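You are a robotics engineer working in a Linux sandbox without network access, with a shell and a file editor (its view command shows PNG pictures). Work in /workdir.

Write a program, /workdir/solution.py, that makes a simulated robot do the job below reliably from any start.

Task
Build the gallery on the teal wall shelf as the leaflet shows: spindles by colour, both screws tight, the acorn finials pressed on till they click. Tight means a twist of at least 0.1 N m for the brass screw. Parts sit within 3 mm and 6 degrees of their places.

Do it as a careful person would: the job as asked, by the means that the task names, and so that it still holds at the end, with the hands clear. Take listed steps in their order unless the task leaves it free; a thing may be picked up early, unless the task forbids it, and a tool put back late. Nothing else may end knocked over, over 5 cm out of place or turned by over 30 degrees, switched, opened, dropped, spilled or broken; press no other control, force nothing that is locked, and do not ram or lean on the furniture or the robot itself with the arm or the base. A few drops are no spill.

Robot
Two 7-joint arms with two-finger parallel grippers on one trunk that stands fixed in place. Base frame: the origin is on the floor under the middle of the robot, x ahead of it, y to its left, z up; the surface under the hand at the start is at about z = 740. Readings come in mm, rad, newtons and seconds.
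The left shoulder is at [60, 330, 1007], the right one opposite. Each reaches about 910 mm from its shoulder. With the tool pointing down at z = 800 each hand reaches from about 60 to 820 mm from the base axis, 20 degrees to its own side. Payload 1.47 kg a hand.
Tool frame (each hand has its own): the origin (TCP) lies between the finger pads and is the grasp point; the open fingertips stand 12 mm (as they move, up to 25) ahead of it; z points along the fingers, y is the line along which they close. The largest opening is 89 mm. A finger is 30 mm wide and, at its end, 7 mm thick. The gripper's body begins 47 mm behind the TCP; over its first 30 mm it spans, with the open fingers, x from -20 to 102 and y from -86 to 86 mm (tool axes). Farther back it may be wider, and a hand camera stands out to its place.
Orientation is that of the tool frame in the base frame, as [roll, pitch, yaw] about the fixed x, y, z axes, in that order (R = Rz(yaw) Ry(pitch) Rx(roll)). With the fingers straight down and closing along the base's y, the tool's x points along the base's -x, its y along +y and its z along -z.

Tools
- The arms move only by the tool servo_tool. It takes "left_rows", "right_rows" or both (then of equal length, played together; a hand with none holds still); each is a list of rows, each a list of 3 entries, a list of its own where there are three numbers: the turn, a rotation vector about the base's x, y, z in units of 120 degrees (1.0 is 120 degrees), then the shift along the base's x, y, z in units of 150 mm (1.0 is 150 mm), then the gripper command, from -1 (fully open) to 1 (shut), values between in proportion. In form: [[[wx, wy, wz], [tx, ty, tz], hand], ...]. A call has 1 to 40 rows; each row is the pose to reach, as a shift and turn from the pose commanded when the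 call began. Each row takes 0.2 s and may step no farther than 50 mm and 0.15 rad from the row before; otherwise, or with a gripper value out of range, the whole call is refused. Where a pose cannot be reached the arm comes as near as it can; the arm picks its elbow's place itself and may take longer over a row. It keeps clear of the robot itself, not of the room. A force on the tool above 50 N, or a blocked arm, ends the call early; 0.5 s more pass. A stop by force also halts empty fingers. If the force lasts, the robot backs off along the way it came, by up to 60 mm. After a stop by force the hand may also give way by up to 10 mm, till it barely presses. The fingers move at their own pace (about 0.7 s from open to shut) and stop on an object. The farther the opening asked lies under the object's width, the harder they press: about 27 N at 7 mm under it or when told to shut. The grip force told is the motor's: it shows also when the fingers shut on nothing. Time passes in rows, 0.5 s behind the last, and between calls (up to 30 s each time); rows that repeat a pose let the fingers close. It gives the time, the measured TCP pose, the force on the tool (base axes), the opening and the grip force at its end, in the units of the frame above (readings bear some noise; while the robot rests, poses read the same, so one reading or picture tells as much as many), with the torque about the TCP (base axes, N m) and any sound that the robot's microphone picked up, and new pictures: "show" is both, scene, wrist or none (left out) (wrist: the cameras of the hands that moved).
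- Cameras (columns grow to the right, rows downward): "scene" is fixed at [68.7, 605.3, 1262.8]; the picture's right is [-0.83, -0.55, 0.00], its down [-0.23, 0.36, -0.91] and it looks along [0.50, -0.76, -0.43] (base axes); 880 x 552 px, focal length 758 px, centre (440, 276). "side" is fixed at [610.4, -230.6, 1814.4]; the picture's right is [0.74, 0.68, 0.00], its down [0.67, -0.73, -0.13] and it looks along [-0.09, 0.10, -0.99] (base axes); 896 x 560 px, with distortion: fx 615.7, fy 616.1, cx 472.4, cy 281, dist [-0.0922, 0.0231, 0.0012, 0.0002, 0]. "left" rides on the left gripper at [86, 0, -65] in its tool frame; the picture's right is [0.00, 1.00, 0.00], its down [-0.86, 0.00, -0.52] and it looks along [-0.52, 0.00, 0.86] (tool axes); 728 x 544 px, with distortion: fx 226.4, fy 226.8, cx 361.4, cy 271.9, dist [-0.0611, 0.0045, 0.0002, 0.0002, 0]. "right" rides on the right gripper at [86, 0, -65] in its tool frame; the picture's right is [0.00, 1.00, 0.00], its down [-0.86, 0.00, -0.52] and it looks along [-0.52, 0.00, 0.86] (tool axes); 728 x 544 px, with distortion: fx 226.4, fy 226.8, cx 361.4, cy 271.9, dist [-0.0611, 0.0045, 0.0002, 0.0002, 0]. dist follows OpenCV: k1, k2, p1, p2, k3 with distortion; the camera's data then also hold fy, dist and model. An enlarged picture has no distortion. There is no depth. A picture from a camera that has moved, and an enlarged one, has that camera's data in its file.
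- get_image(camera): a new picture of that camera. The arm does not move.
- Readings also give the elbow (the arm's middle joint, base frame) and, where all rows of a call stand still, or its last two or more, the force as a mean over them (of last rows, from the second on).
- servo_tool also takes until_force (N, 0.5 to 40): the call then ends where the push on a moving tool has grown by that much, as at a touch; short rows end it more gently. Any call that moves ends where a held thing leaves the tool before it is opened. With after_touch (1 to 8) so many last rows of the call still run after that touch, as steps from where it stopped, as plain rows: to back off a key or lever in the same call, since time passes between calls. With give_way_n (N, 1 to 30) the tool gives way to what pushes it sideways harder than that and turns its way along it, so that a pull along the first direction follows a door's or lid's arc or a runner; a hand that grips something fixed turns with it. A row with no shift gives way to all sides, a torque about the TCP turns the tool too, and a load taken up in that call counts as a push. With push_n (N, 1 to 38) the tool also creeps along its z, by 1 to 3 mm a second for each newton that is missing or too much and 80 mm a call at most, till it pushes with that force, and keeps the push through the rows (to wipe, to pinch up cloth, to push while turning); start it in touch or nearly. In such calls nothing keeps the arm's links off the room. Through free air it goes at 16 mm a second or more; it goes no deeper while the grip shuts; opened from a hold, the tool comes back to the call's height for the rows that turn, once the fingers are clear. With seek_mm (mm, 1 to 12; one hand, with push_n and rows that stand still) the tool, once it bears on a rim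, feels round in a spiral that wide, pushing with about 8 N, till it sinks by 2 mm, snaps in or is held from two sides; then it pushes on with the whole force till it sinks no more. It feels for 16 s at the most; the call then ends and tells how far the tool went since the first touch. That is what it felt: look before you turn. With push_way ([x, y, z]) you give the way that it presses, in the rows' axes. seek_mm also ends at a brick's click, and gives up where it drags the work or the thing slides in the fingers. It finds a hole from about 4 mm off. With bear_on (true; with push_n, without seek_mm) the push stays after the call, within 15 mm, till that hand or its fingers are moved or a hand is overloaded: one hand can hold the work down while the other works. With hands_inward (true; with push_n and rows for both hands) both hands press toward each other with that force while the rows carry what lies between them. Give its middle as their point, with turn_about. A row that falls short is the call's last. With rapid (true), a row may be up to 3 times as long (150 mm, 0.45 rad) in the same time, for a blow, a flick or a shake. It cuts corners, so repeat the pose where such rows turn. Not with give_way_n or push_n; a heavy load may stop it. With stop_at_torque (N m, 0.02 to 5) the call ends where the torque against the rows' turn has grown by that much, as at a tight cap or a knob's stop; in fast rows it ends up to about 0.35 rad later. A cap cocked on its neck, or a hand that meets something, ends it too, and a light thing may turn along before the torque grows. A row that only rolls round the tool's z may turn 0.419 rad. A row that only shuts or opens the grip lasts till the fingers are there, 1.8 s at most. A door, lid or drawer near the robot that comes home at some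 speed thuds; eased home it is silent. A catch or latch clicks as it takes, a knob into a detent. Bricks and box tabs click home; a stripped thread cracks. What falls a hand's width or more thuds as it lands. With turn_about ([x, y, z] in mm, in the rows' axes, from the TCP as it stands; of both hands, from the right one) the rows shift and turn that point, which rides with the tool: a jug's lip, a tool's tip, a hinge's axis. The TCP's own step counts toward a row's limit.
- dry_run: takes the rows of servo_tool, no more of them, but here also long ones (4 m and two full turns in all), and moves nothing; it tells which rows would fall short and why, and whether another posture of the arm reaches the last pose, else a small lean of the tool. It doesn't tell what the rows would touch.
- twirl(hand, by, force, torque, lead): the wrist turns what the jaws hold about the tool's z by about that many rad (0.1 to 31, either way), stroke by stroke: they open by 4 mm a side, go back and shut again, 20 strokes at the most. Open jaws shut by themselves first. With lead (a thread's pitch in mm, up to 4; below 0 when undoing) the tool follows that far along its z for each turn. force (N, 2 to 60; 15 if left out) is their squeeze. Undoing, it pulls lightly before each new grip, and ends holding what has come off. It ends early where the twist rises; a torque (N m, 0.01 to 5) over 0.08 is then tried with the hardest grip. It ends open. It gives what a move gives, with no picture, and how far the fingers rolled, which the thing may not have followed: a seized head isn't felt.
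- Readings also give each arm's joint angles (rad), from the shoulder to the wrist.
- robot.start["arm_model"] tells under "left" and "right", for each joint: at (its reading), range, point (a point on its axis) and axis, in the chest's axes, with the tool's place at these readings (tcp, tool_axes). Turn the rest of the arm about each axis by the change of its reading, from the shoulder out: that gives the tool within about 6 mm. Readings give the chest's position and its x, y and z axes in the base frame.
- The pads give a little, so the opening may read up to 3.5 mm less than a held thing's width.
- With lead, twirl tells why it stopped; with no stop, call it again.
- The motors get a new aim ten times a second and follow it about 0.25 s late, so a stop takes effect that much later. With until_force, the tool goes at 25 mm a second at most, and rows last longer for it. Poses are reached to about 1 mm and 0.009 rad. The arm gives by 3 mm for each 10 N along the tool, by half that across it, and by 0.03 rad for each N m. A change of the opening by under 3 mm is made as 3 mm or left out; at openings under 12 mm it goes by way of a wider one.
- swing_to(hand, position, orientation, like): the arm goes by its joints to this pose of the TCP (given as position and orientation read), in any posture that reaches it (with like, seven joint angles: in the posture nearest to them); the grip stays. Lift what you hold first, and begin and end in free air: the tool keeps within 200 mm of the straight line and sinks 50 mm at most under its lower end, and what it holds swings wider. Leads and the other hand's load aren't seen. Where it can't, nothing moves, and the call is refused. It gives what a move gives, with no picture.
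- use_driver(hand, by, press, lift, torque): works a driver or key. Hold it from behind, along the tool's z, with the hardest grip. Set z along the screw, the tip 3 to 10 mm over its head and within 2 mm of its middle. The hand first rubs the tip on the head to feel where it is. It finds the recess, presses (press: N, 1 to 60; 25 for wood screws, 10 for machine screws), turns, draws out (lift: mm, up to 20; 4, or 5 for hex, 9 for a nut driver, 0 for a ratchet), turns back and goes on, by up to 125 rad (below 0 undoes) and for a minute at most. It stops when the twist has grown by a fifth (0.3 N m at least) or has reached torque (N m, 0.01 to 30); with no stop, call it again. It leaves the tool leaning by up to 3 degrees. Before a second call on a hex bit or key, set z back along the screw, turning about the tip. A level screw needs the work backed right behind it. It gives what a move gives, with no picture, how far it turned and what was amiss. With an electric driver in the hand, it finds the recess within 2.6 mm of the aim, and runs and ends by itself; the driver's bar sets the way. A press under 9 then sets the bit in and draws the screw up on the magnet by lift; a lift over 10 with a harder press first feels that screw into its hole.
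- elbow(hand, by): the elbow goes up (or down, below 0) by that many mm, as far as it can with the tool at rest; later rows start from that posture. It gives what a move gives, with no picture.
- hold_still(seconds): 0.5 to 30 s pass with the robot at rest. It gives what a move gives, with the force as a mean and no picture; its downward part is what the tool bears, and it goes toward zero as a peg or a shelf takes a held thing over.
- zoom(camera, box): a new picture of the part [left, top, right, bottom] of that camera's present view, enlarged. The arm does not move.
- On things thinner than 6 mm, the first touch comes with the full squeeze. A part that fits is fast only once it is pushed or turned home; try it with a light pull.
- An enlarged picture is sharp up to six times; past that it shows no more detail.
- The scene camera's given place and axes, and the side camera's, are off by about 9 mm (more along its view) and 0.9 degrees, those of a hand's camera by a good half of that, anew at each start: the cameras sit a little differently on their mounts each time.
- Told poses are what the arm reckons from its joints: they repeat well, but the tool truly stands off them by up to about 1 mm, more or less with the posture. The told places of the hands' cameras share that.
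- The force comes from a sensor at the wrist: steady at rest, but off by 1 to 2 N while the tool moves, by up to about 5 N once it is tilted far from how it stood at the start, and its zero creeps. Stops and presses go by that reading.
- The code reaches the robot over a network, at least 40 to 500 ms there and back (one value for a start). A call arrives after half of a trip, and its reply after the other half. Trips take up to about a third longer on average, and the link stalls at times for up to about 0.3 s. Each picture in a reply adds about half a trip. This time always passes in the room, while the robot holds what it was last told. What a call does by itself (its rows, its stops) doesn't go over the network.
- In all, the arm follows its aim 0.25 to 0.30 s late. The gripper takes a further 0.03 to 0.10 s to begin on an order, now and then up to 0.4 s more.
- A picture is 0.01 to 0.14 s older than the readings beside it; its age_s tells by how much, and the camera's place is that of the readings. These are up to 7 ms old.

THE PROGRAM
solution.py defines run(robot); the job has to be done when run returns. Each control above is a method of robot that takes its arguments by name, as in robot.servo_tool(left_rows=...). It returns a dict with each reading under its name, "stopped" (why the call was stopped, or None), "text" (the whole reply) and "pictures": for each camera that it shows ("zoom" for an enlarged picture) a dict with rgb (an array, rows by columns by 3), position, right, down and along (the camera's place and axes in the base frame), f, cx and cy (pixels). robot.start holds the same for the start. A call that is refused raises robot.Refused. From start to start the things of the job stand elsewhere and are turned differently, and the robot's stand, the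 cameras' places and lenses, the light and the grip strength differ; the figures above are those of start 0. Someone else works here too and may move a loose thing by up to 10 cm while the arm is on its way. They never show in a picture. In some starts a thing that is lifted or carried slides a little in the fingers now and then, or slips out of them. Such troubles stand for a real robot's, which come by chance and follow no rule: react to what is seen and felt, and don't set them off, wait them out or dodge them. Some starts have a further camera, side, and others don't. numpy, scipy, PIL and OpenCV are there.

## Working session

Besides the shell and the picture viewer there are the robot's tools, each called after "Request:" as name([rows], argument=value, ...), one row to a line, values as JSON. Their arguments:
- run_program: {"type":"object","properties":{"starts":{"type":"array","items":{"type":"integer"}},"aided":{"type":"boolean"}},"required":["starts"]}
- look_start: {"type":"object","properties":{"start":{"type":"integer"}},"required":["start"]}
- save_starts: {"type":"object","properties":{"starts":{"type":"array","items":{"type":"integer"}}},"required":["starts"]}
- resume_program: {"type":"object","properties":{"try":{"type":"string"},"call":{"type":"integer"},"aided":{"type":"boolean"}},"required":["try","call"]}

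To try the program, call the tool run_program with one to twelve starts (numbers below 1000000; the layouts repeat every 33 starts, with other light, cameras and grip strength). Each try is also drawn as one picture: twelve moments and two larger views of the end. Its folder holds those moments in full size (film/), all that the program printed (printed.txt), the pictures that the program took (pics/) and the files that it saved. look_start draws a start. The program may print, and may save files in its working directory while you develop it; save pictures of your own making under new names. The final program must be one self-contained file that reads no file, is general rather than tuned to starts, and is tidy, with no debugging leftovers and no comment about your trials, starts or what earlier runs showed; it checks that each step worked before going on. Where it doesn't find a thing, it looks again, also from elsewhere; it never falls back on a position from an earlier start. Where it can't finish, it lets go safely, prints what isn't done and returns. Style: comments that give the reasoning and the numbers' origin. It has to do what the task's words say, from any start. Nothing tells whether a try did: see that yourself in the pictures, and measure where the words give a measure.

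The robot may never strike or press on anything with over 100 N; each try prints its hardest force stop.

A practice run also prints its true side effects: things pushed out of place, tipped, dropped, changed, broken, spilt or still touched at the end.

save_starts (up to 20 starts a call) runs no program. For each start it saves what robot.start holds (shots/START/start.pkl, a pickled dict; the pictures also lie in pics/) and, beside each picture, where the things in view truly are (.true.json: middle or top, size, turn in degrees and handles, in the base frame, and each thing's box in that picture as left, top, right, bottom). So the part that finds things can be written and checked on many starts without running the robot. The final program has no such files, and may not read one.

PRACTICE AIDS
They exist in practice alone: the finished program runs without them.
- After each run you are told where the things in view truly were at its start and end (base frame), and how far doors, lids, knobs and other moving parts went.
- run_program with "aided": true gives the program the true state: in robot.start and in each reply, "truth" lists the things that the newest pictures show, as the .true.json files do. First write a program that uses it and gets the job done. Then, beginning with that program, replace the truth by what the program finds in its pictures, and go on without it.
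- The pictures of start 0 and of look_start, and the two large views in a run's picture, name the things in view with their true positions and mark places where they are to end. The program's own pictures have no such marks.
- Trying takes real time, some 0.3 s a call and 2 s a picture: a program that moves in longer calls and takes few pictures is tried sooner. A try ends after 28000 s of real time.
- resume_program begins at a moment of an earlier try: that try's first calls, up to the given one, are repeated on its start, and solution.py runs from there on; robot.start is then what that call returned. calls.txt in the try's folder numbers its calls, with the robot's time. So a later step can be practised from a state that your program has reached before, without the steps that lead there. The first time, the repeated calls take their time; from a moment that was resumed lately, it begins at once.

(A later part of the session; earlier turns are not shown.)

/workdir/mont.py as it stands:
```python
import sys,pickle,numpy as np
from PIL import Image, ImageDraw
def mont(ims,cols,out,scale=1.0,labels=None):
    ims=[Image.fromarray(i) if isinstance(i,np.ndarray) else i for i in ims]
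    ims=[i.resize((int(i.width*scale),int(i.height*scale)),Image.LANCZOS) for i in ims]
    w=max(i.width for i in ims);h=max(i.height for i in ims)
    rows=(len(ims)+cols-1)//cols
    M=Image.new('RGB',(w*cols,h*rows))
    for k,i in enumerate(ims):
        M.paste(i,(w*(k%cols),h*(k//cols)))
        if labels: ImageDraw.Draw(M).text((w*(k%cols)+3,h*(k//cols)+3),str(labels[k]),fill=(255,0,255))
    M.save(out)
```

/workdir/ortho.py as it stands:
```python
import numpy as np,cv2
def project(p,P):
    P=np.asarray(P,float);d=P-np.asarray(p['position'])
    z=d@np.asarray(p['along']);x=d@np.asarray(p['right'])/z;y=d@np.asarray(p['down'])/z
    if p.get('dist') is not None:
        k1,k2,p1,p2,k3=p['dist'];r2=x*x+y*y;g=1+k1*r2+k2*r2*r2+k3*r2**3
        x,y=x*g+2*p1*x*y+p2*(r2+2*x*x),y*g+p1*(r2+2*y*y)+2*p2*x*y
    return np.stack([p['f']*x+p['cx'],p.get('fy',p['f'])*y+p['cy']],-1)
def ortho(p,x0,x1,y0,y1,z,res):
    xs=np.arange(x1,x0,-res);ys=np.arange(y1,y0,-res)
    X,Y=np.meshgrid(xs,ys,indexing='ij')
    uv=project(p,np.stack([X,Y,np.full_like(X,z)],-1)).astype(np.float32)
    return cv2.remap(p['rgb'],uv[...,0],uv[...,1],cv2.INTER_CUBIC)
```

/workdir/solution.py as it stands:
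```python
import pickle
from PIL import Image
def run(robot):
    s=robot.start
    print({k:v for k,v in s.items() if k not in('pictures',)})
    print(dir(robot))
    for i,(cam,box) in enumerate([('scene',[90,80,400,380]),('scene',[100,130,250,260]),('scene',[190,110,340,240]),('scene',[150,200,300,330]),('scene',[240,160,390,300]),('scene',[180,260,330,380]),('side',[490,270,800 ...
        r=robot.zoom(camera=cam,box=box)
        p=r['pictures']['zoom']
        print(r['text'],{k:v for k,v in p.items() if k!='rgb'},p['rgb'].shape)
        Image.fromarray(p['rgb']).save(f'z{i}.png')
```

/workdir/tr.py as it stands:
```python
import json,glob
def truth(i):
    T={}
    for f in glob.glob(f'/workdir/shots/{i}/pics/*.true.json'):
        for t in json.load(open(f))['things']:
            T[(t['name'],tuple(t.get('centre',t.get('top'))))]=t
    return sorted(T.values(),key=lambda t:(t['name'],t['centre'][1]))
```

View /workdir/pics/m1.png

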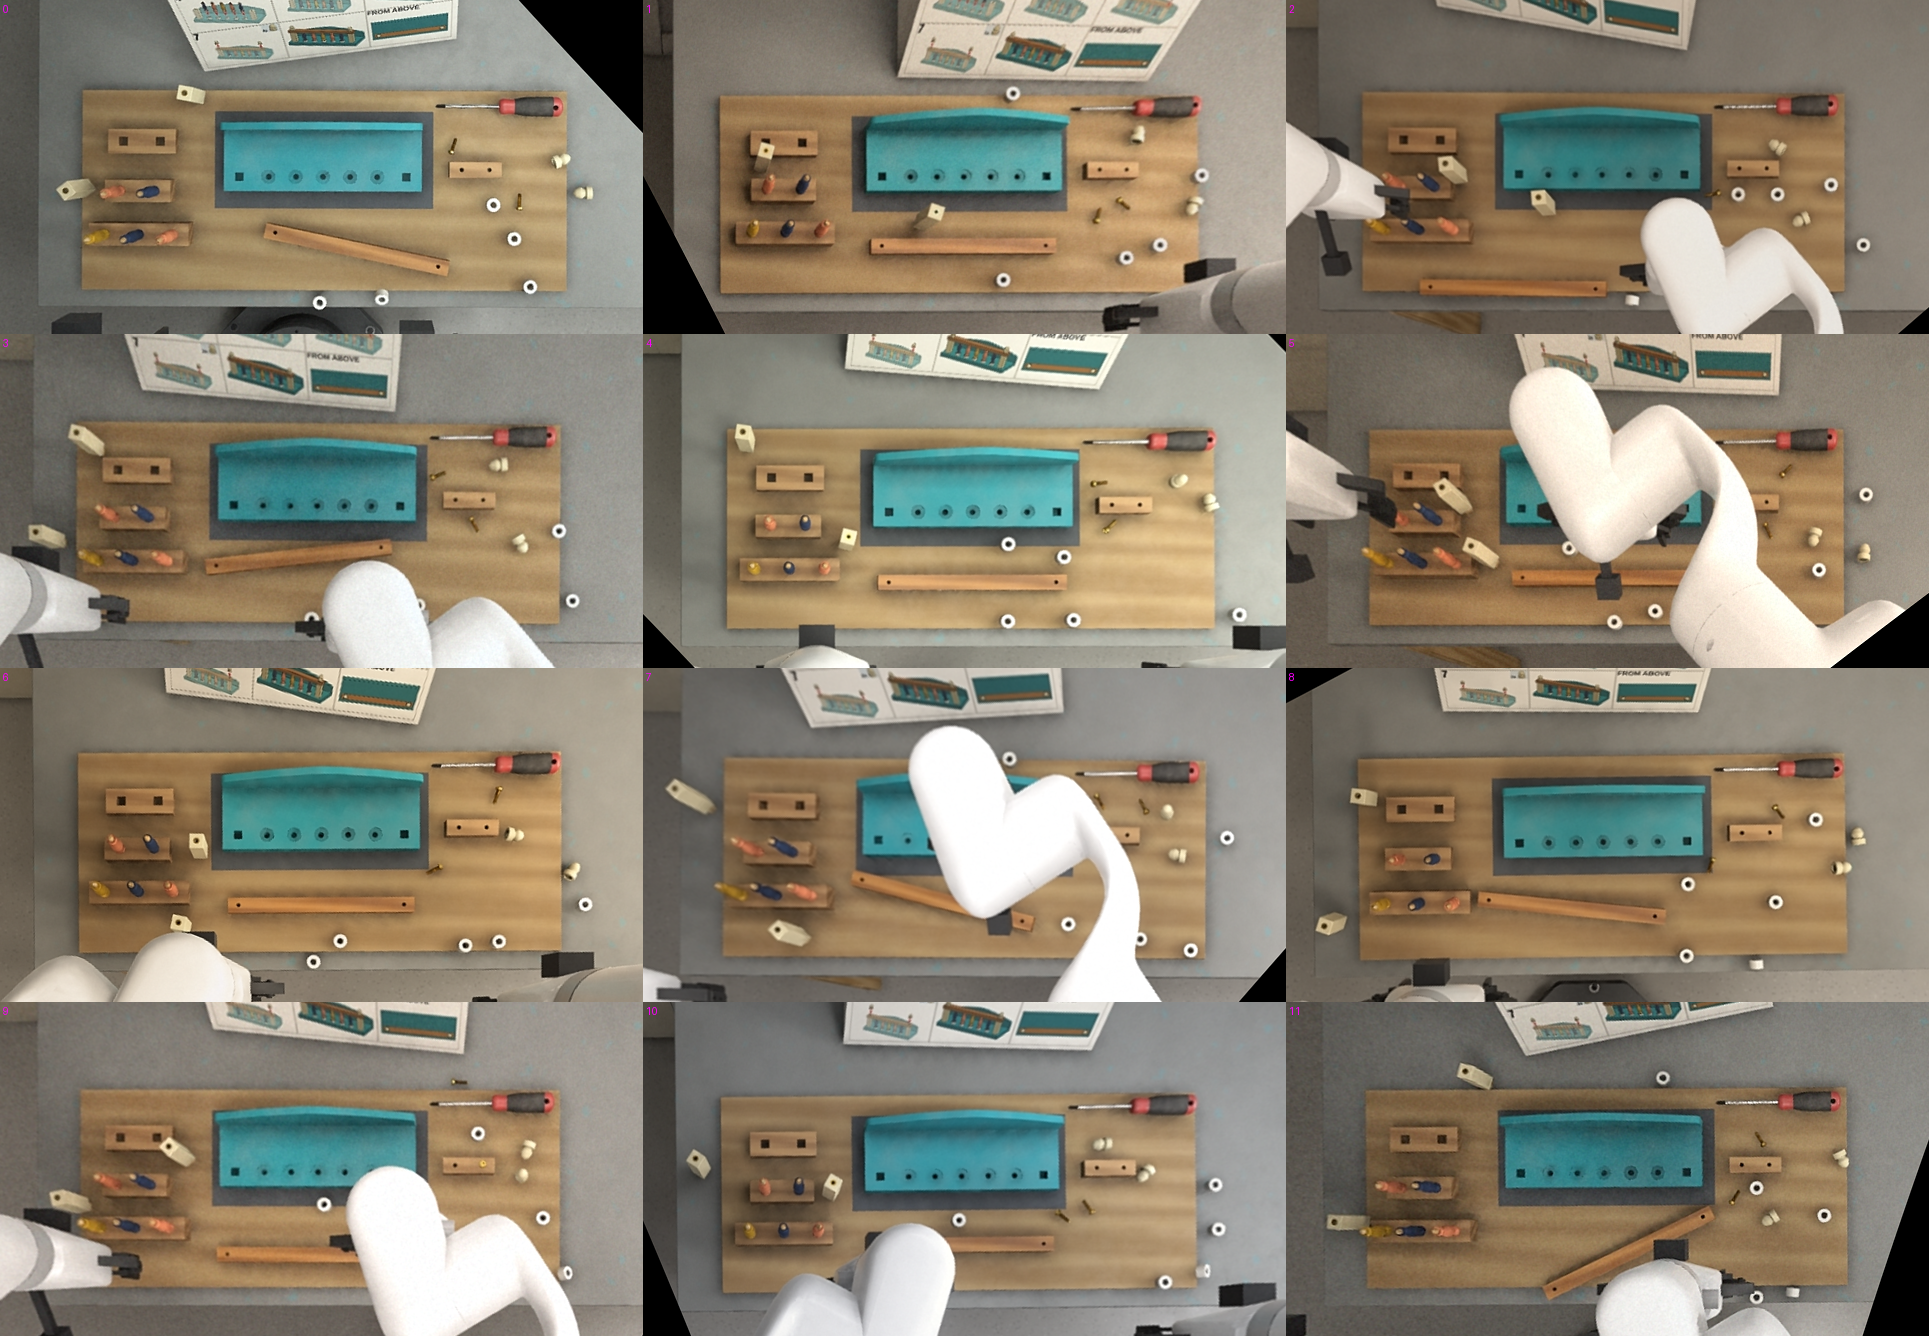

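View /workdir/pics/m2.png

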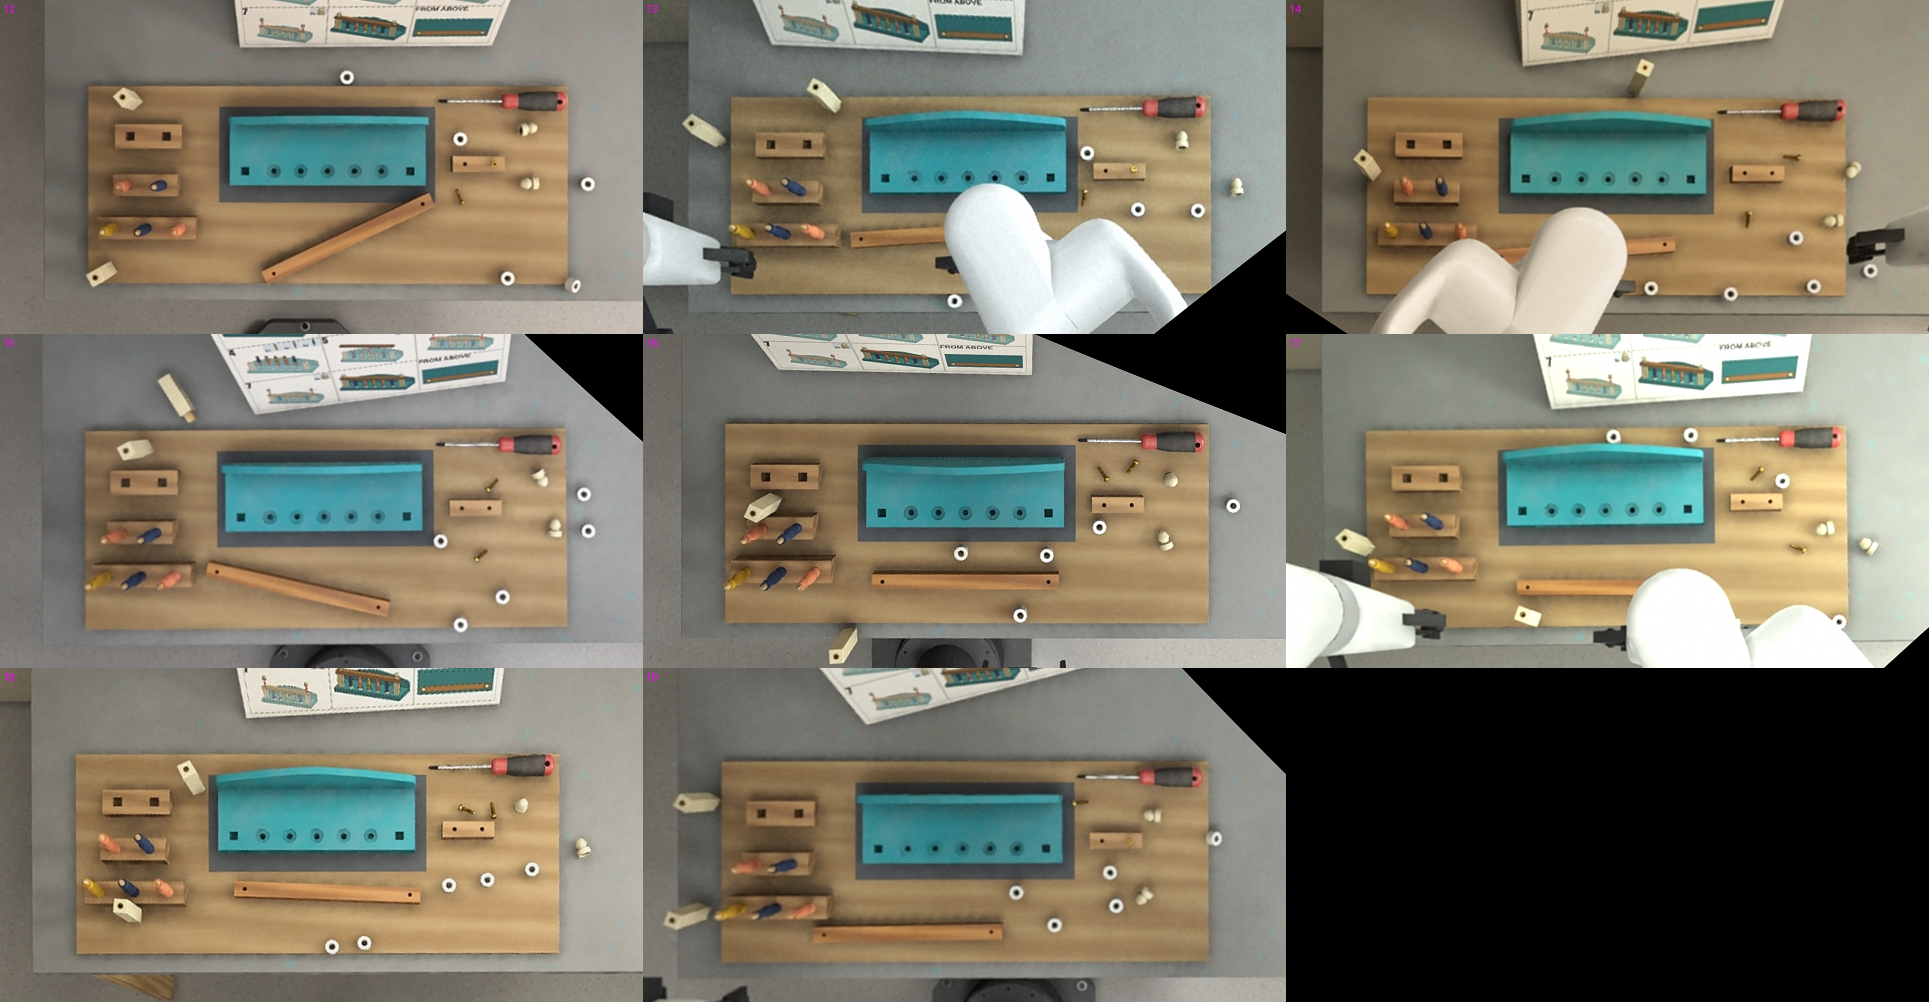

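```bash
mkdir -p /workdir/exp; cd /workdir
cat > exp/base.py <<'E'
import numpy as np, pickle, cv2
from scipy.spatial.transform import Rotation as Rot
from PIL import Image
def RM(rpy): return Rot.from_euler('xyz',rpy).as_matrix()
def down(yaw=0.,tilt=0.):
    # x_t points to azimuth yaw (deg); tilt>0 lifts the camera side
    return Rot.from_euler('z',yaw,degrees=True).as_matrix()@Rot.from_euler('y',-tilt,degrees=True).as_matrix()@np.diag([1.,-1,-1])
class B:
    def __init__(s,robot):
        s.r=robot;s.last=robot.start;s.log=[];s.g={h:1-2*robot.start[h+'_gripper_width']/88.8 for h in('left','right')}
        for h in s.g: s.g[h]=float(np.clip(s.g[h],-1,1))
    def pose(s,h): return np.array(s.last[h+'_position']),RM(s.last[h+'_orientation'])
    def show(s,h,tag=''):
        r=s.last
        print(tag,'t',r['t'],h,r[h+'_position'],r[h+'_orientation'],'w',r[h+'_gripper_width'],r[h+'_grasp_force'],'F',r[h+'_wrist_force'],'T',r[h+'_ft_torque'],'q',r[h+'_joint angles'],'stop',r['stopped'])
    def move(s,h,p=None,R=None,w=None,step=40,rot=0.12,hold=1,**kw):
        p0,R0=s.pose(h)
        d=np.zeros(3) if p is None else np.array(p)-p0
        v=np.zeros(3) if R is None else Rot.from_matrix(R@R0.T).as_rotvec()
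        if w is not None: s.g[h]=float(np.clip(1-2*w/88.8,-1,1))
        n=int(max(1,np.ceil(np.linalg.norm(d)/step),np.ceil(np.linalg.norm(v)/rot)))
        rows=[[(v*min(1,(i+1)/n)/np.radians(120)).tolist(),(d*min(1,(i+1)/n)/150).tolist(),s.g[h]] for i in range(min(40,n+hold))]
        s.last=s.r.servo_tool(**{h+'_rows':rows},**kw)
        return s.last
    def swing(s,h,p,R,like=None):
        kw={} if like is None else dict(like=list(like))
        s.last=s.r.swing_to(hand=h,position=list(map(float,p)),orientation=Rot.from_matrix(R).as_euler('xyz').tolist(),**kw)
        return s.last
    def keep(s,name,r,pic):
        s.log.append(dict(name=name,pic=pic,read={k:v for k,v in s.last.items() if k!='pictures'},truth=r.get('truth')))
        Image.fromarray(pic['rgb']).save(name+'.png')
        return pic
    def pic(s,cam,name):
        r=s.r.get_image(camera=cam)
        return s.keep(name,r,r['pictures'][cam])
    def cam(s,cam):
        if cam in('scene','side'): return s.r.start['pictures'][cam]
        p0=s.r.start['pictures'][cam];P0=np.array(s.r.start[cam+'_position']);R0=RM(s.r.start[cam+'_orientation'])
        P,R=s.pose(cam);M=R@R0.T
        c=dict(p0);c['position']=P+M@(p0['position']-P0)
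        for k in('right','down','along'): c[k]=M@p0[k]
        return c
    def zoom(s,cam,P,mag,name):
        c=s.cam(cam);u,v=project(c,P);H,W=c['rgb'].shape[:2]
        w,h=W/mag/2,H/mag/2
        u=np.clip(u,w,W-w);v=np.clip(v,h,H-h)
        r=s.r.zoom(camera=cam,box=[float(u-w),float(v-h),float(u+w),float(v+h)])
        return s.keep(name,r,r['pictures']['zoom'])
    def save(s): pickle.dump(s.log,open('log.pkl','wb'))
def project(p,P):
    P=np.asarray(P,float);d=P-np.asarray(p['position'])
    z=d@np.asarray(p['along']);x=d@np.asarray(p['right'])/z;y=d@np.asarray(p['down'])/z
    if p.get('dist') is not None:
        k1,k2,p1,p2,k3=p['dist'];r2=x*x+y*y;g=1+k1*r2+k2*r2*r2+k3*r2**3
        x,y=x*g+2*p1*x*y+p2*(r2+2*x*x),y*g+p1*(r2+2*y*y)+2*p2*x*y
    return np.stack([p['f']*x+p['cx'],p.get('fy',p['f'])*y+p['cy']],-1)
E
cat > exp/e1.py <<'E'
def run(robot):
    b=B(robot)
    print({k:v for k,v in robot.start['pictures']['left'].items() if k!='rgb'})
    b.move('left',[400,330,1050],down(180));b.show('left')
    r=b.move('right',[560,-128,900],down(180));b.show('right'); print(r['text'])
    for k in range(3):
        b.move('right',[560,-128,900],down(180));b.show('right','corr')
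    for k in range(5):
        p,R=b.pose('right');b.move('right',p+[0.3,0,0]);b.show('right','+0.3')
    b.pic('right','a0'); b.zoom('right',[560,-128,770],2,'a1'); b.zoom('right',[560,-128,770],6,'a2');b.zoom('right',[560,-266,770],6,'a3')
    print([ (t['name'],t.get('centre'),t.get('size')) for t in b.log[-1]['truth']])
    print([ (t['name'],t.get('centre'),t.get('size')) for t in b.log[-4]['truth']])
    r=robot.dry_run(right_rows=[[[0,0,0],[i/6,0,0],-1] for i in range(1,12)]);print({k:v for k,v in r.items() if k not in('truth',)})
    r=b.swing('right',[560,-450,880],down(180));b.show('right');print(r['text'])
    b.pic('right','b0'); b.zoom('right',[560,-450,750],2,'b1')
    print([ (t['name'],t.get('centre'),t.get('size')) for t in b.log[-1]['truth']])
    for w in (70,50,30,20,12,8,0):
        b.move('right',w=w,hold=4);b.show('right',w)
        b.pic('right',f'w{w}')
    b.save()
E
cat exp/base.py exp/e1.py > solution.py
```

```text
(no output)
```

Request:
run_program(starts=[0], aided=true)

```text
start 0: the program ran to its end; ended at 37 s after 32 calls; force stops 0; side effects: none; picture: runs/003_start0/film.png
truly, at the start (base frame, mm): china ferrule middle [351.0, -122.0, 747.0], turned 119.0 degrees; blue spindle middle [465.0, 167.0, 796.0], turned -90.0 degrees; china ferrule middle [458.0, -439.0, 756.0], turned -36.0 degrees; orange spindle middle [535.0, 197.0, 796.0], turned -90.0 degrees; china ferrule middle [513.0, -405.0, 756.0], turned -167.0 degrees; yellow spindle middle [465.0, 222.0, 796.0], turned -90.0 degrees; china ferrule middle [380.0, -465.0, 756.0], turned 88.0 degrees; orange spindle middle [465.0, 112.0, 796.0], turned -90.0 degrees; china ferrule middle [360.0, -224.0, 752.0], turned -40.0 degrees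; blue spindle middle [535.0, 142.0, 796.0], turned -90.0 degrees; oak gallery rail middle [440.0, -183.0, 757.0], turned 78.0 degrees; square post middle [539.0, 256.0, 791.0], turned -53.0 degrees; square post middle [688.0, 76.0, 791.0], turned 80.0 degrees; brass screw middle [609.0, -340.0, 753.0], turned -83.0 degrees; acorn finial middle [532.0, -553.0, 750.0], turned -176.0 degrees; brass screw middle [518.0, -449.0, 753.0], turned -68.0 degrees
truly, at the end (base frame, mm): china ferrule middle [351.0, -122.0, 747.0], turned 119.0 degrees; blue spindle middle [465.0, 167.0, 796.0], turned -90.0 degrees; china ferrule middle [458.0, -439.0, 756.0], turned -36.0 degrees; orange spindle middle [535.0, 197.0, 796.0], turned -90.0 degrees; china ferrule middle [513.0, -405.0, 756.0], turned -167.0 degrees; yellow spindle middle [465.0, 222.0, 796.0], turned -90.0 degrees; china ferrule middle [380.0, -465.0, 756.0], turned 88.0 degrees; orange spindle middle [465.0, 112.0, 796.0], turned -90.0 degrees; china ferrule middle [360.0, -224.0, 752.0], turned -40.0 degrees; blue spindle middle [535.0, 142.0, 796.0], turned -90.0 degrees; oak gallery rail middle [440.0, -183.0, 757.0], turned 78.0 degrees; square post middle [539.0, 256.0, 791.0], turned -53.0 degrees; square post middle [688.0, 76.0, 791.0], turned 80.0 degrees; brass screw middle [609.0, -340.0, 753.0], turned -83.0 degrees; acorn finial middle [532.0, -553.0, 750.0], turned -176.0 degrees; brass screw middle [518.0, -449.0, 753.0], turned -68.0 degrees
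_torque: [0.02, -0.02, 0.01]
right_gripper_width: 88.8
right_grasp_force: 0.0
right_joint angles: [0.756, 0.487, -1.107, 1.976, 0.524, 0.998, 2.543]
right_elbow: [207.0, -256.0, 1255.1]
chest position: [-0.2, 0.0, 1007.0]
chest axes: [[1.0, 0.0, 0.0], [0.0, 1.0, 0.0], [0.0, 0.0, 1.0]]
[('china ferrule', [351.0, -122.0, 747.0], [22.0, 21.0, 14.0]), ('blue spindle', [465.0, 167.0, 796.0], [18.0, 18.0, 91.0]), ('china ferrule', [458.0, -439.0, 756.0], [22.0, 21.0, 14.0]), ('orange spindle', [535.0, 197.0, 796.0], [18.0, 18.0, 91.0]), ('china ferrule', [513.0, -405.0, 756.0], [22.0, 21.0, 14.0]), ('yellow spindle', [465.0, 222.0, 796.0], [18.0, 18.0, 91.0]), ('china ferrule', [380.0, -465.0, 756.0], [22.0, 21.0, 14.0]), ('orange spindle', [465.0, 112.0, 796.0], [18.0, 18.0, 91.0]), ('china ferrule', [360.0, -224.0, 752.0], [22.0, 21.0, 14.0]), ('blue spindle', [535.0, 142.0, 796.0], [18.0, 18.0, 91.0]), ('oak gallery rail', [440.0, -183.0, 757.0], [304.0, 24.0, 16.0]), ('square post', [539.0, 256.0, 791.0], [22.0, 22.0, 85.0]), ('square post', [688.0, 76.0, 791.0], [22.0, 22.0, 85.0]), ('brass screw', [609.0, -340.0, 753.0], [11.0, 11.0, 27.0]), ('acorn finial', [532.0, -553.0, 750.0], [21.0, 20.0, 29.0]), ('brass screw', [518.0, -449.0, 753.0], [11.0, 11.0, 27.0])]
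70 t 23.4 right [560.1, -450.1, 879.9] [3.14, 0.004, 3.14] w 69.9 0.0 F [0.0, -0.2, -0.2] T [0.02, -0.01, 0.01] q [0.756, 0.485, -1.107, 1.976, 0.524, 0.997, 2.541] stop None
50 t 25.8 right [560.1, -450.1, 879.9] [3.14, 0.004, 3.14] w 50.0 0.1 F [0.0, -0.2, -0.2] T [0.03, 0.0, 0.01] q [0.756, 0.485, -1.107, 1.976, 0.524, 0.998, 2.541] stop None
30 t 27.9 right [560.1, -450.1, 879.9] [3.14, 0.004, 3.14] w 30.0 0.1 F [-0.2, 0.0, -0.2] T [0.01, -0.03, 0.01] q [0.756, 0.485, -1.107, 1.976, 0.524, 0.998, 2.541] stop None
20 t 30.1 right [560.1, -450.1, 879.9] [3.14, 0.004, 3.14] w 20.0 0.1 F [0.0, -0.1, -0.3] T [0.01, 0.01, 0.0] q [0.756, 0.485, -1.107, 1.976, 0.524, 0.998, 2.541] stop None
12 t 32.2 right [560.1, -450.1, 879.9] [3.14, 0.004, 3.14] w 11.8 0.0 F [-0.1, 0.0, -0.5] T [0.0, -0.01, 0.01] q [0.756, 0.485, -1.107, 1.976, 0.524, 0.998, 2.541] stop None
8 t 34.1 right [560.1, -450.1, 879.9] [3.14, 0.004, 3.14] w 8.1 0.1 F [-0.2, 0.0, -0.2] T [0.0, -0.02, 0.01] q [0.756, 0.485, -1.107, 1.976, 0.524, 0.998, 2.541] stop None
0 t 36.4 right [560.1, -450.1, 879.9] [3.14, 0.004, 3.14] w 0.0 22.1 F [-0.3, -0.2, -0.4] T [0.03, -0.04, 0.01] q [0.756, 0.485, -1.107, 1.976, 0.524, 0.998, 2.541] stop None
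```

```bash
cd /workdir; cut -c1-330 runs/003_start0/printed.txt | grep -v "^\[(" | grep -v '^left_\|^chest\|^right_' | head -24; python3 -c "
import pickle
from mont import *
L=pickle.load(open('runs/003_start0/log.pkl','rb'))
mont([l['pic']['rgb'] for l in L[:6]],3,'pics/m1.png',0.9,[l['name'] for l in L])
for l in L[:6]: print({k:v for k,v in l['pic'].items() if k!='rgb'})
"; ls runs/003_start0/pics | head -40
```

```text
{'position': array([ 299. ,   71.3, 1145.8]), 'right': array([ 5.e-04,  1.e+00, -2.e-03]), 'down': array([8.56e-01, 5.00e-04, 5.17e-01]), 'along': array([ 0.517, -0.002, -0.856]), 'f': 226.4, 'cx': 361.4, 'cy': 271.9, 'fy': 226.8, 'dist': array([-0.0611,  0.0045,  0.0002,  0.0002,  0.    ]), 'model': 'radial', 'age_s': 0.039}
 t 2.2 left [399.6, 330.0, 1049.7] [3.142, 0.0, -3.141] w 88.8 0.1 F [0.0, -0.6, 0.2] T [0.09, -0.01, 0.0] q [0.389, -0.504, -0.307, 2.251, -0.148, 1.375, -2.993] stop None
 t 4.8 right [559.7, -128.1, 900.3] [3.141, 0.0, -3.14] w 88.8 0.0 F [-0.3, 0.1, 0.0] T [0.0, -0.03, 0.0] q [2.606, -0.539, -2.059, 1.84, -0.538, 1.091, -2.396] stop None
t: 4.8
right joints allow a turn about the tool's z of: [5.585, -0.873]
corr t 5.8 right [559.7, -128.2, 900.2] [3.141, 0.0, -3.14] w 88.8 0.1 F [-0.2, 0.1, -0.2] T [-0.01, -0.02, 0.0] q [2.604, -0.539, -2.059, 1.841, -0.538, 1.091, -2.396] stop None
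corr t 6.8 right [560.7, -127.9, 899.0] [3.141, 0.0, -3.14] w 88.8 0.1 F [-0.4, -0.1, 0.0] T [0.02, -0.05, 0.0] q [2.609, -0.545, -2.063, 1.836, -0.541, 1.091, -2.395] stop None
corr t 7.8 right [559.6, -128.4, 900.4] [-3.141, 0.002, 3.135] w 88.8 0.1 F [-0.2, 0.1, 0.4] T [-0.01, -0.02, 0.0] q [2.604, -0.539, -2.059, 1.841, -0.538, 1.091, -2.388] stop None
+0.3 t 8.8 right [560.6, -127.7, 900.3] [-3.141, 0.0, 3.135] w 88.8 0.1 F [-0.2, -0.1, 0.1] T [0.01, -0.03, 0.0] q [2.608, -0.543, -2.061, 1.836, -0.539, 1.093, -2.386] stop None
+0.3 t 9.8 right [560.5, -127.7, 900.4] [-3.141, 0.0, 3.135] w 88.8 0.2 F [-0.2, 0.1, 0.1] T [-0.02, -0.04, 0.0] q [2.608, -0.543, -2.061, 1.836, -0.539, 1.093, -2.386] stop None
+0.3 t 10.8 right [560.5, -127.7, 900.3] [-3.141, 0.0, 3.135] w 88.8 0.1 F [-0.4, 0.1, 0.2] T [-0.01, -0.05, 0.0] q [2.608, -0.543, -2.061, 1.836, -0.539, 1.093, -2.386] stop None
+0.3 t 11.8 right [560.5, -127.7, 900.4] [-3.141, 0.0, 3.135] w 88.8 0.0 F [-0.3, 0.1, 0.1] T [-0.03, -0.04, 0.0] q [2.608, -0.543, -2.061, 1.836, -0.539, 1.093, -2.386] stop None
+0.3 t 12.8 right [561.8, -128.0, 900.2] [-3.141, 0.0, 3.135] w 88.8 0.0 F [-0.6, 0.2, 0.4] T [-0.04, -0.09, 0.01] q [2.611, -0.546, -2.063, 1.831, -0.541, 1.096, -2.388] stop None
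{'stopped': None, 'text': 'right hand would fall short: row 7, 8, 9, 10, 11 (row 7: joint 1 at its end (1 is at the shoulder); short by 9.0 mm and 0.0 rad; no clear posture reaches the last pose from here)', 'right hand would fall short': 'row 7, 8, 9, 10, 11 (row 7: joint 1 at its end (1 is at the shoulder); short by 9.0 mm and
 t 20.6 right [560.0, -450.1, 879.7] [3.14, 0.004, 3.138] w 88.8 0.0 F [-0.2, -0.2, -0.3] T [0.02, -0.02, 0.01] q [0.756, 0.487, -1.107, 1.976, 0.524, 0.998, 2.543] stop None
t: 20.6
70 t 23.4 right [560.1, -450.1, 879.9] [3.14, 0.004, 3.14] w 69.9 0.0 F [0.0, -0.2, -0.2] T [0.02, -0.01, 0.01] q [0.756, 0.485, -1.107, 1.976, 0.524, 0.997, 2.541] stop None
50 t 25.8 right [560.1, -450.1, 879.9] [3.14, 0.004, 3.14] w 50.0 0.1 F [0.0, -0.2, -0.2] T [0.03, 0.0, 0.01] q [0.756, 0.485, -1.107, 1.976, 0.524, 0.998, 2.541] stop None
30 t 27.9 right [560.1, -450.1, 879.9] [3.14, 0.004, 3.14] w 30.0 0.1 F [-0.2, 0.0, -0.2] T [0.01, -0.03, 0.01] q [0.756, 0.485, -1.107, 1.976, 0.524, 0.998, 2.541] stop None
20 t 30.1 right [560.1, -450.1, 879.9] [3.14, 0.004, 3.14] w 20.0 0.1 F [0.0, -0.1, -0.3] T [0.01, 0.01, 0.0] q [0.756, 0.485, -1.107, 1.976, 0.524, 0.998, 2.541] stop None
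12 t 32.2 right [560.1, -450.1, 879.9] [3.14, 0.004, 3.14] w 11.8 0.0 F [-0.1, 0.0, -0.5] T [0.0, -0.01, 0.01] q [0.756, 0.485, -1.107, 1.976, 0.524, 0.998, 2.541] stop None
8 t 34.1 right [560.1, -450.1, 879.9] [3.14, 0.004, 3.14] w 8.1 0.1 F [-0.2, 0.0, -0.2] T [0.0, -0.02, 0.01] q [0.756, 0.485, -1.107, 1.976, 0.524, 0.998, 2.541] stop None
0 t 36.4 right [560.1, -450.1, 879.9] [3.14, 0.004, 3.14] w 0.0 22.1 F [-0.3, -0.2, -0.4] T [0.03, -0.04, 0.01] q [0.756, 0.485, -1.107, 1.976, 0.524, 0.998, 2.541] stop None
{'position': array([ 474.1, -128. ,  965.6]), 'right': array([ 0.0086,  1.    , -0.0018]), 'down': array([ 0.8559, -0.0064,  0.5172]), 'along': array([ 0.5171, -0.0061, -0.8559]), 'f': 226.4, 'cx': 361.4, 'cy': 271.9, 'fy': 226.8, 'dist': array([-0.0611,  0.0045,  0.0002,  0.0002,  0.    ]), 'model': 'radial', 'age_s': 0.051}
{'position': array([ 474. , -128. ,  965.6]), 'right': array([ 0.0086,  1.    , -0.002 ]), 'down': array([ 0.8558, -0.0063,  0.5172]), 'along': array([ 0.5172, -0.0062, -0.8559]), 'f': 418.3, 'cx': 361.3, 'cy': 332.4, 'age_s': 0.023}
{'position': array([ 474. , -128. ,  965.7]), 'right': array([ 0.0086,  1.    , -0.0021]), 'down': array([ 0.8558, -0.0063,  0.5173]), 'along': array([ 0.5173, -0.0063, -0.8558]), 'f': 1341.5, 'cx': 356.1, 'cy': 447.9, 'age_s': 0.052}
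{'position': array([ 474. , -128. ,  965.7]), 'right': array([ 0.0086,  1.    , -0.002 ]), 'down': array([ 0.8558, -0.0063,  0.5173]), 'along': array([ 0.5173, -0.0062, -0.8558]), 'f': 1238.2, 'cx': 1176.0, 'cy': 433.4, 'age_s': 0.045}
{'position': array([ 472.2, -450.7,  944.8]), 'right': array([ 4.2e-03,  1.0e+00, -4.0e-04]), 'down': array([ 0.8543, -0.0033,  0.5198]), 'along': array([ 0.5198, -0.0025, -0.8543]), 'f': 226.4, 'cx': 361.4, 'cy': 271.9, 'fy': 226.8, 'dist': array([-0.0611,  0.0045,  0.0002,  0.0002,  0.    ]), 'model': 'radial', 'age_s': 0.044}
{'position': array([ 472.3, -450.8,  944.9]), 'right': array([ 3.3e-03,  1.0e+00, -7.0e-04]), 'down': array([ 0.8543, -0.0024,  0.5199]), 'along': array([ 0.5199, -0.0023, -0.8543]), 'f': 418.6, 'cx': 361.8, 'cy': 329.4, 'age_s': 0.036}
000_left.json
000_left.png
000_right.json
000_right.png
000_scene.json
000_scene.png
000_side.json
000_side.png
013_right.json
013_right.png
014_zoom.json
014_zoom.png
015_zoom.json
015_zoom.png
016_zoom.json
016_zoom.png
020_right.json
020_right.png
021_zoom.json
021_zoom.png
023_right.json
023_right.png
026_right.json
026_right.png
028_right.json
028_right.png
030_right.json
030_right.png
033_right.json
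033_right.png
035_right.json
035_right.png
037_right.json
037_right.png
```

View /workdir/pics/m1.png

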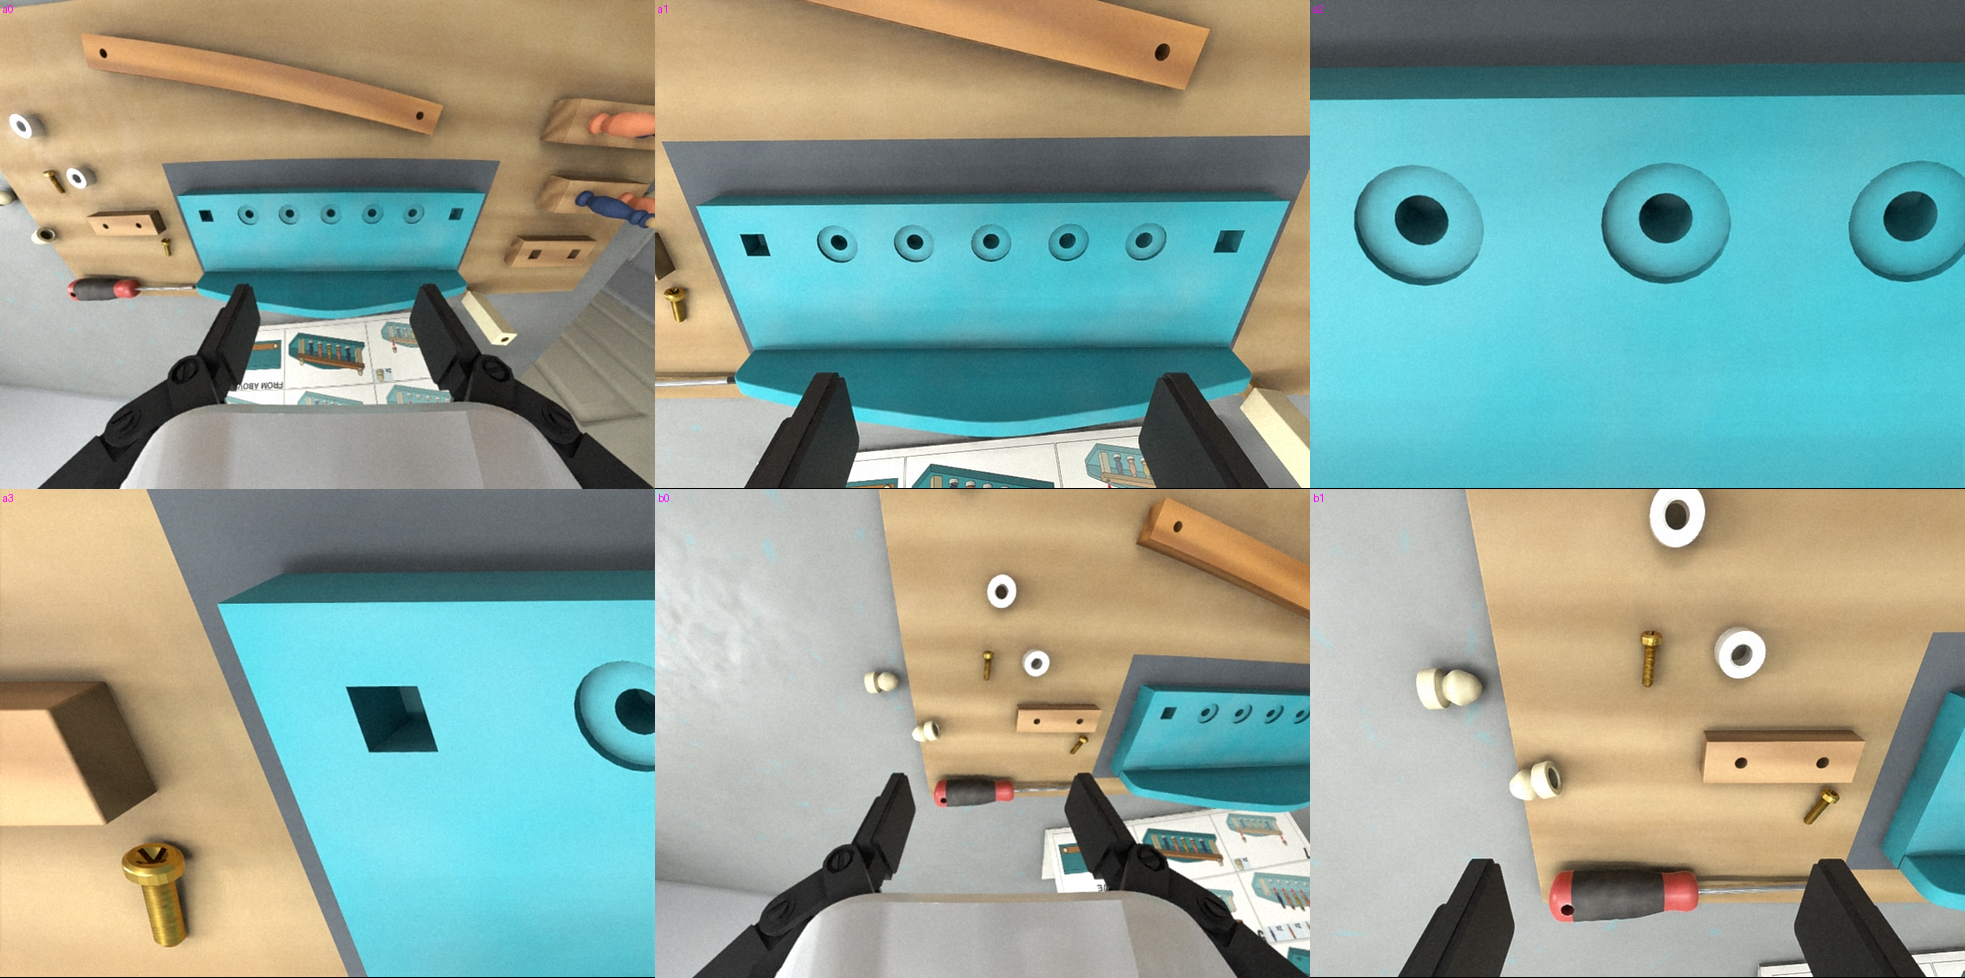

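```bash
cd /workdir; cat > exp/kin0.py <<'E'
import pickle,numpy as np
from scipy.spatial.transform import Rotation as Rot
np.set_printoptions(precision=3,suppress=True,linewidth=160)
for i in (0,1):
  s=pickle.load(open(f'shots/{i}/start.pkl','rb'))
  for h in('left','right'):
    m=s['arm_model'][h];P=np.array(m['point']);A=np.array(m['axis']);at=np.array(m['at']);t=np.array(m['tcp']);R=np.array(m['tool_axes']).T
    for j in range(7):
        M=Rot.from_rotvec(-at[j]*A[j]/np.linalg.norm(A[j])).as_matrix()
        P[j+1:]=(P[j+1:]-P[j])@M.T+P[j];A[j+1:]=A[j+1:]@M.T;t=M@(t-P[j])+P[j];R=M@R
    print(h,np.c_[P,A],t,R,sep='\n')
E
python3 exp/kin0.py | head -26
```

```text
left
[[ 60.    330.      0.      0.      0.     -1.   ]
 [ 60.    330.      0.      0.      1.      0.   ]
 [ 60.012 329.999 293.026   0.      0.     -1.   ]
 [112.469 330.042 292.962   0.      1.     -0.   ]
 [ 34.869 330.03  635.464   0.     -0.     -1.   ]
 [ 34.869 330.03  635.464   0.      1.     -0.   ]
 [-41.126 330.045 732.459   0.     -0.     -1.   ]]
[-41.152 330.073 882.259]
[[-1.  0. -0.]
 [-0. -1.  0.]
 [-0.  0.  1.]]
right
[[  60.    -330.       0.       0.       0.       1.   ]
 [  60.    -330.       0.       0.       1.       0.   ]
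 [  60.017 -329.991  293.016    0.       0.       1.   ]
 [ 112.574 -329.983  292.975    0.       1.      -0.   ]
 [  35.099 -329.912  635.433    0.       0.       1.   ]
 [  35.099 -329.912  635.433    0.       1.      -0.   ]
 [ -40.901 -329.99   732.443    0.       0.       1.   ]]
[ -40.921 -330.049  882.243]
[[-1. -0.  0.]
 [ 0. -1.  0.]
 [ 0.  0.  1.]]
left
[[ 60.    330.      0.      0.      0.     -1.   ]
```

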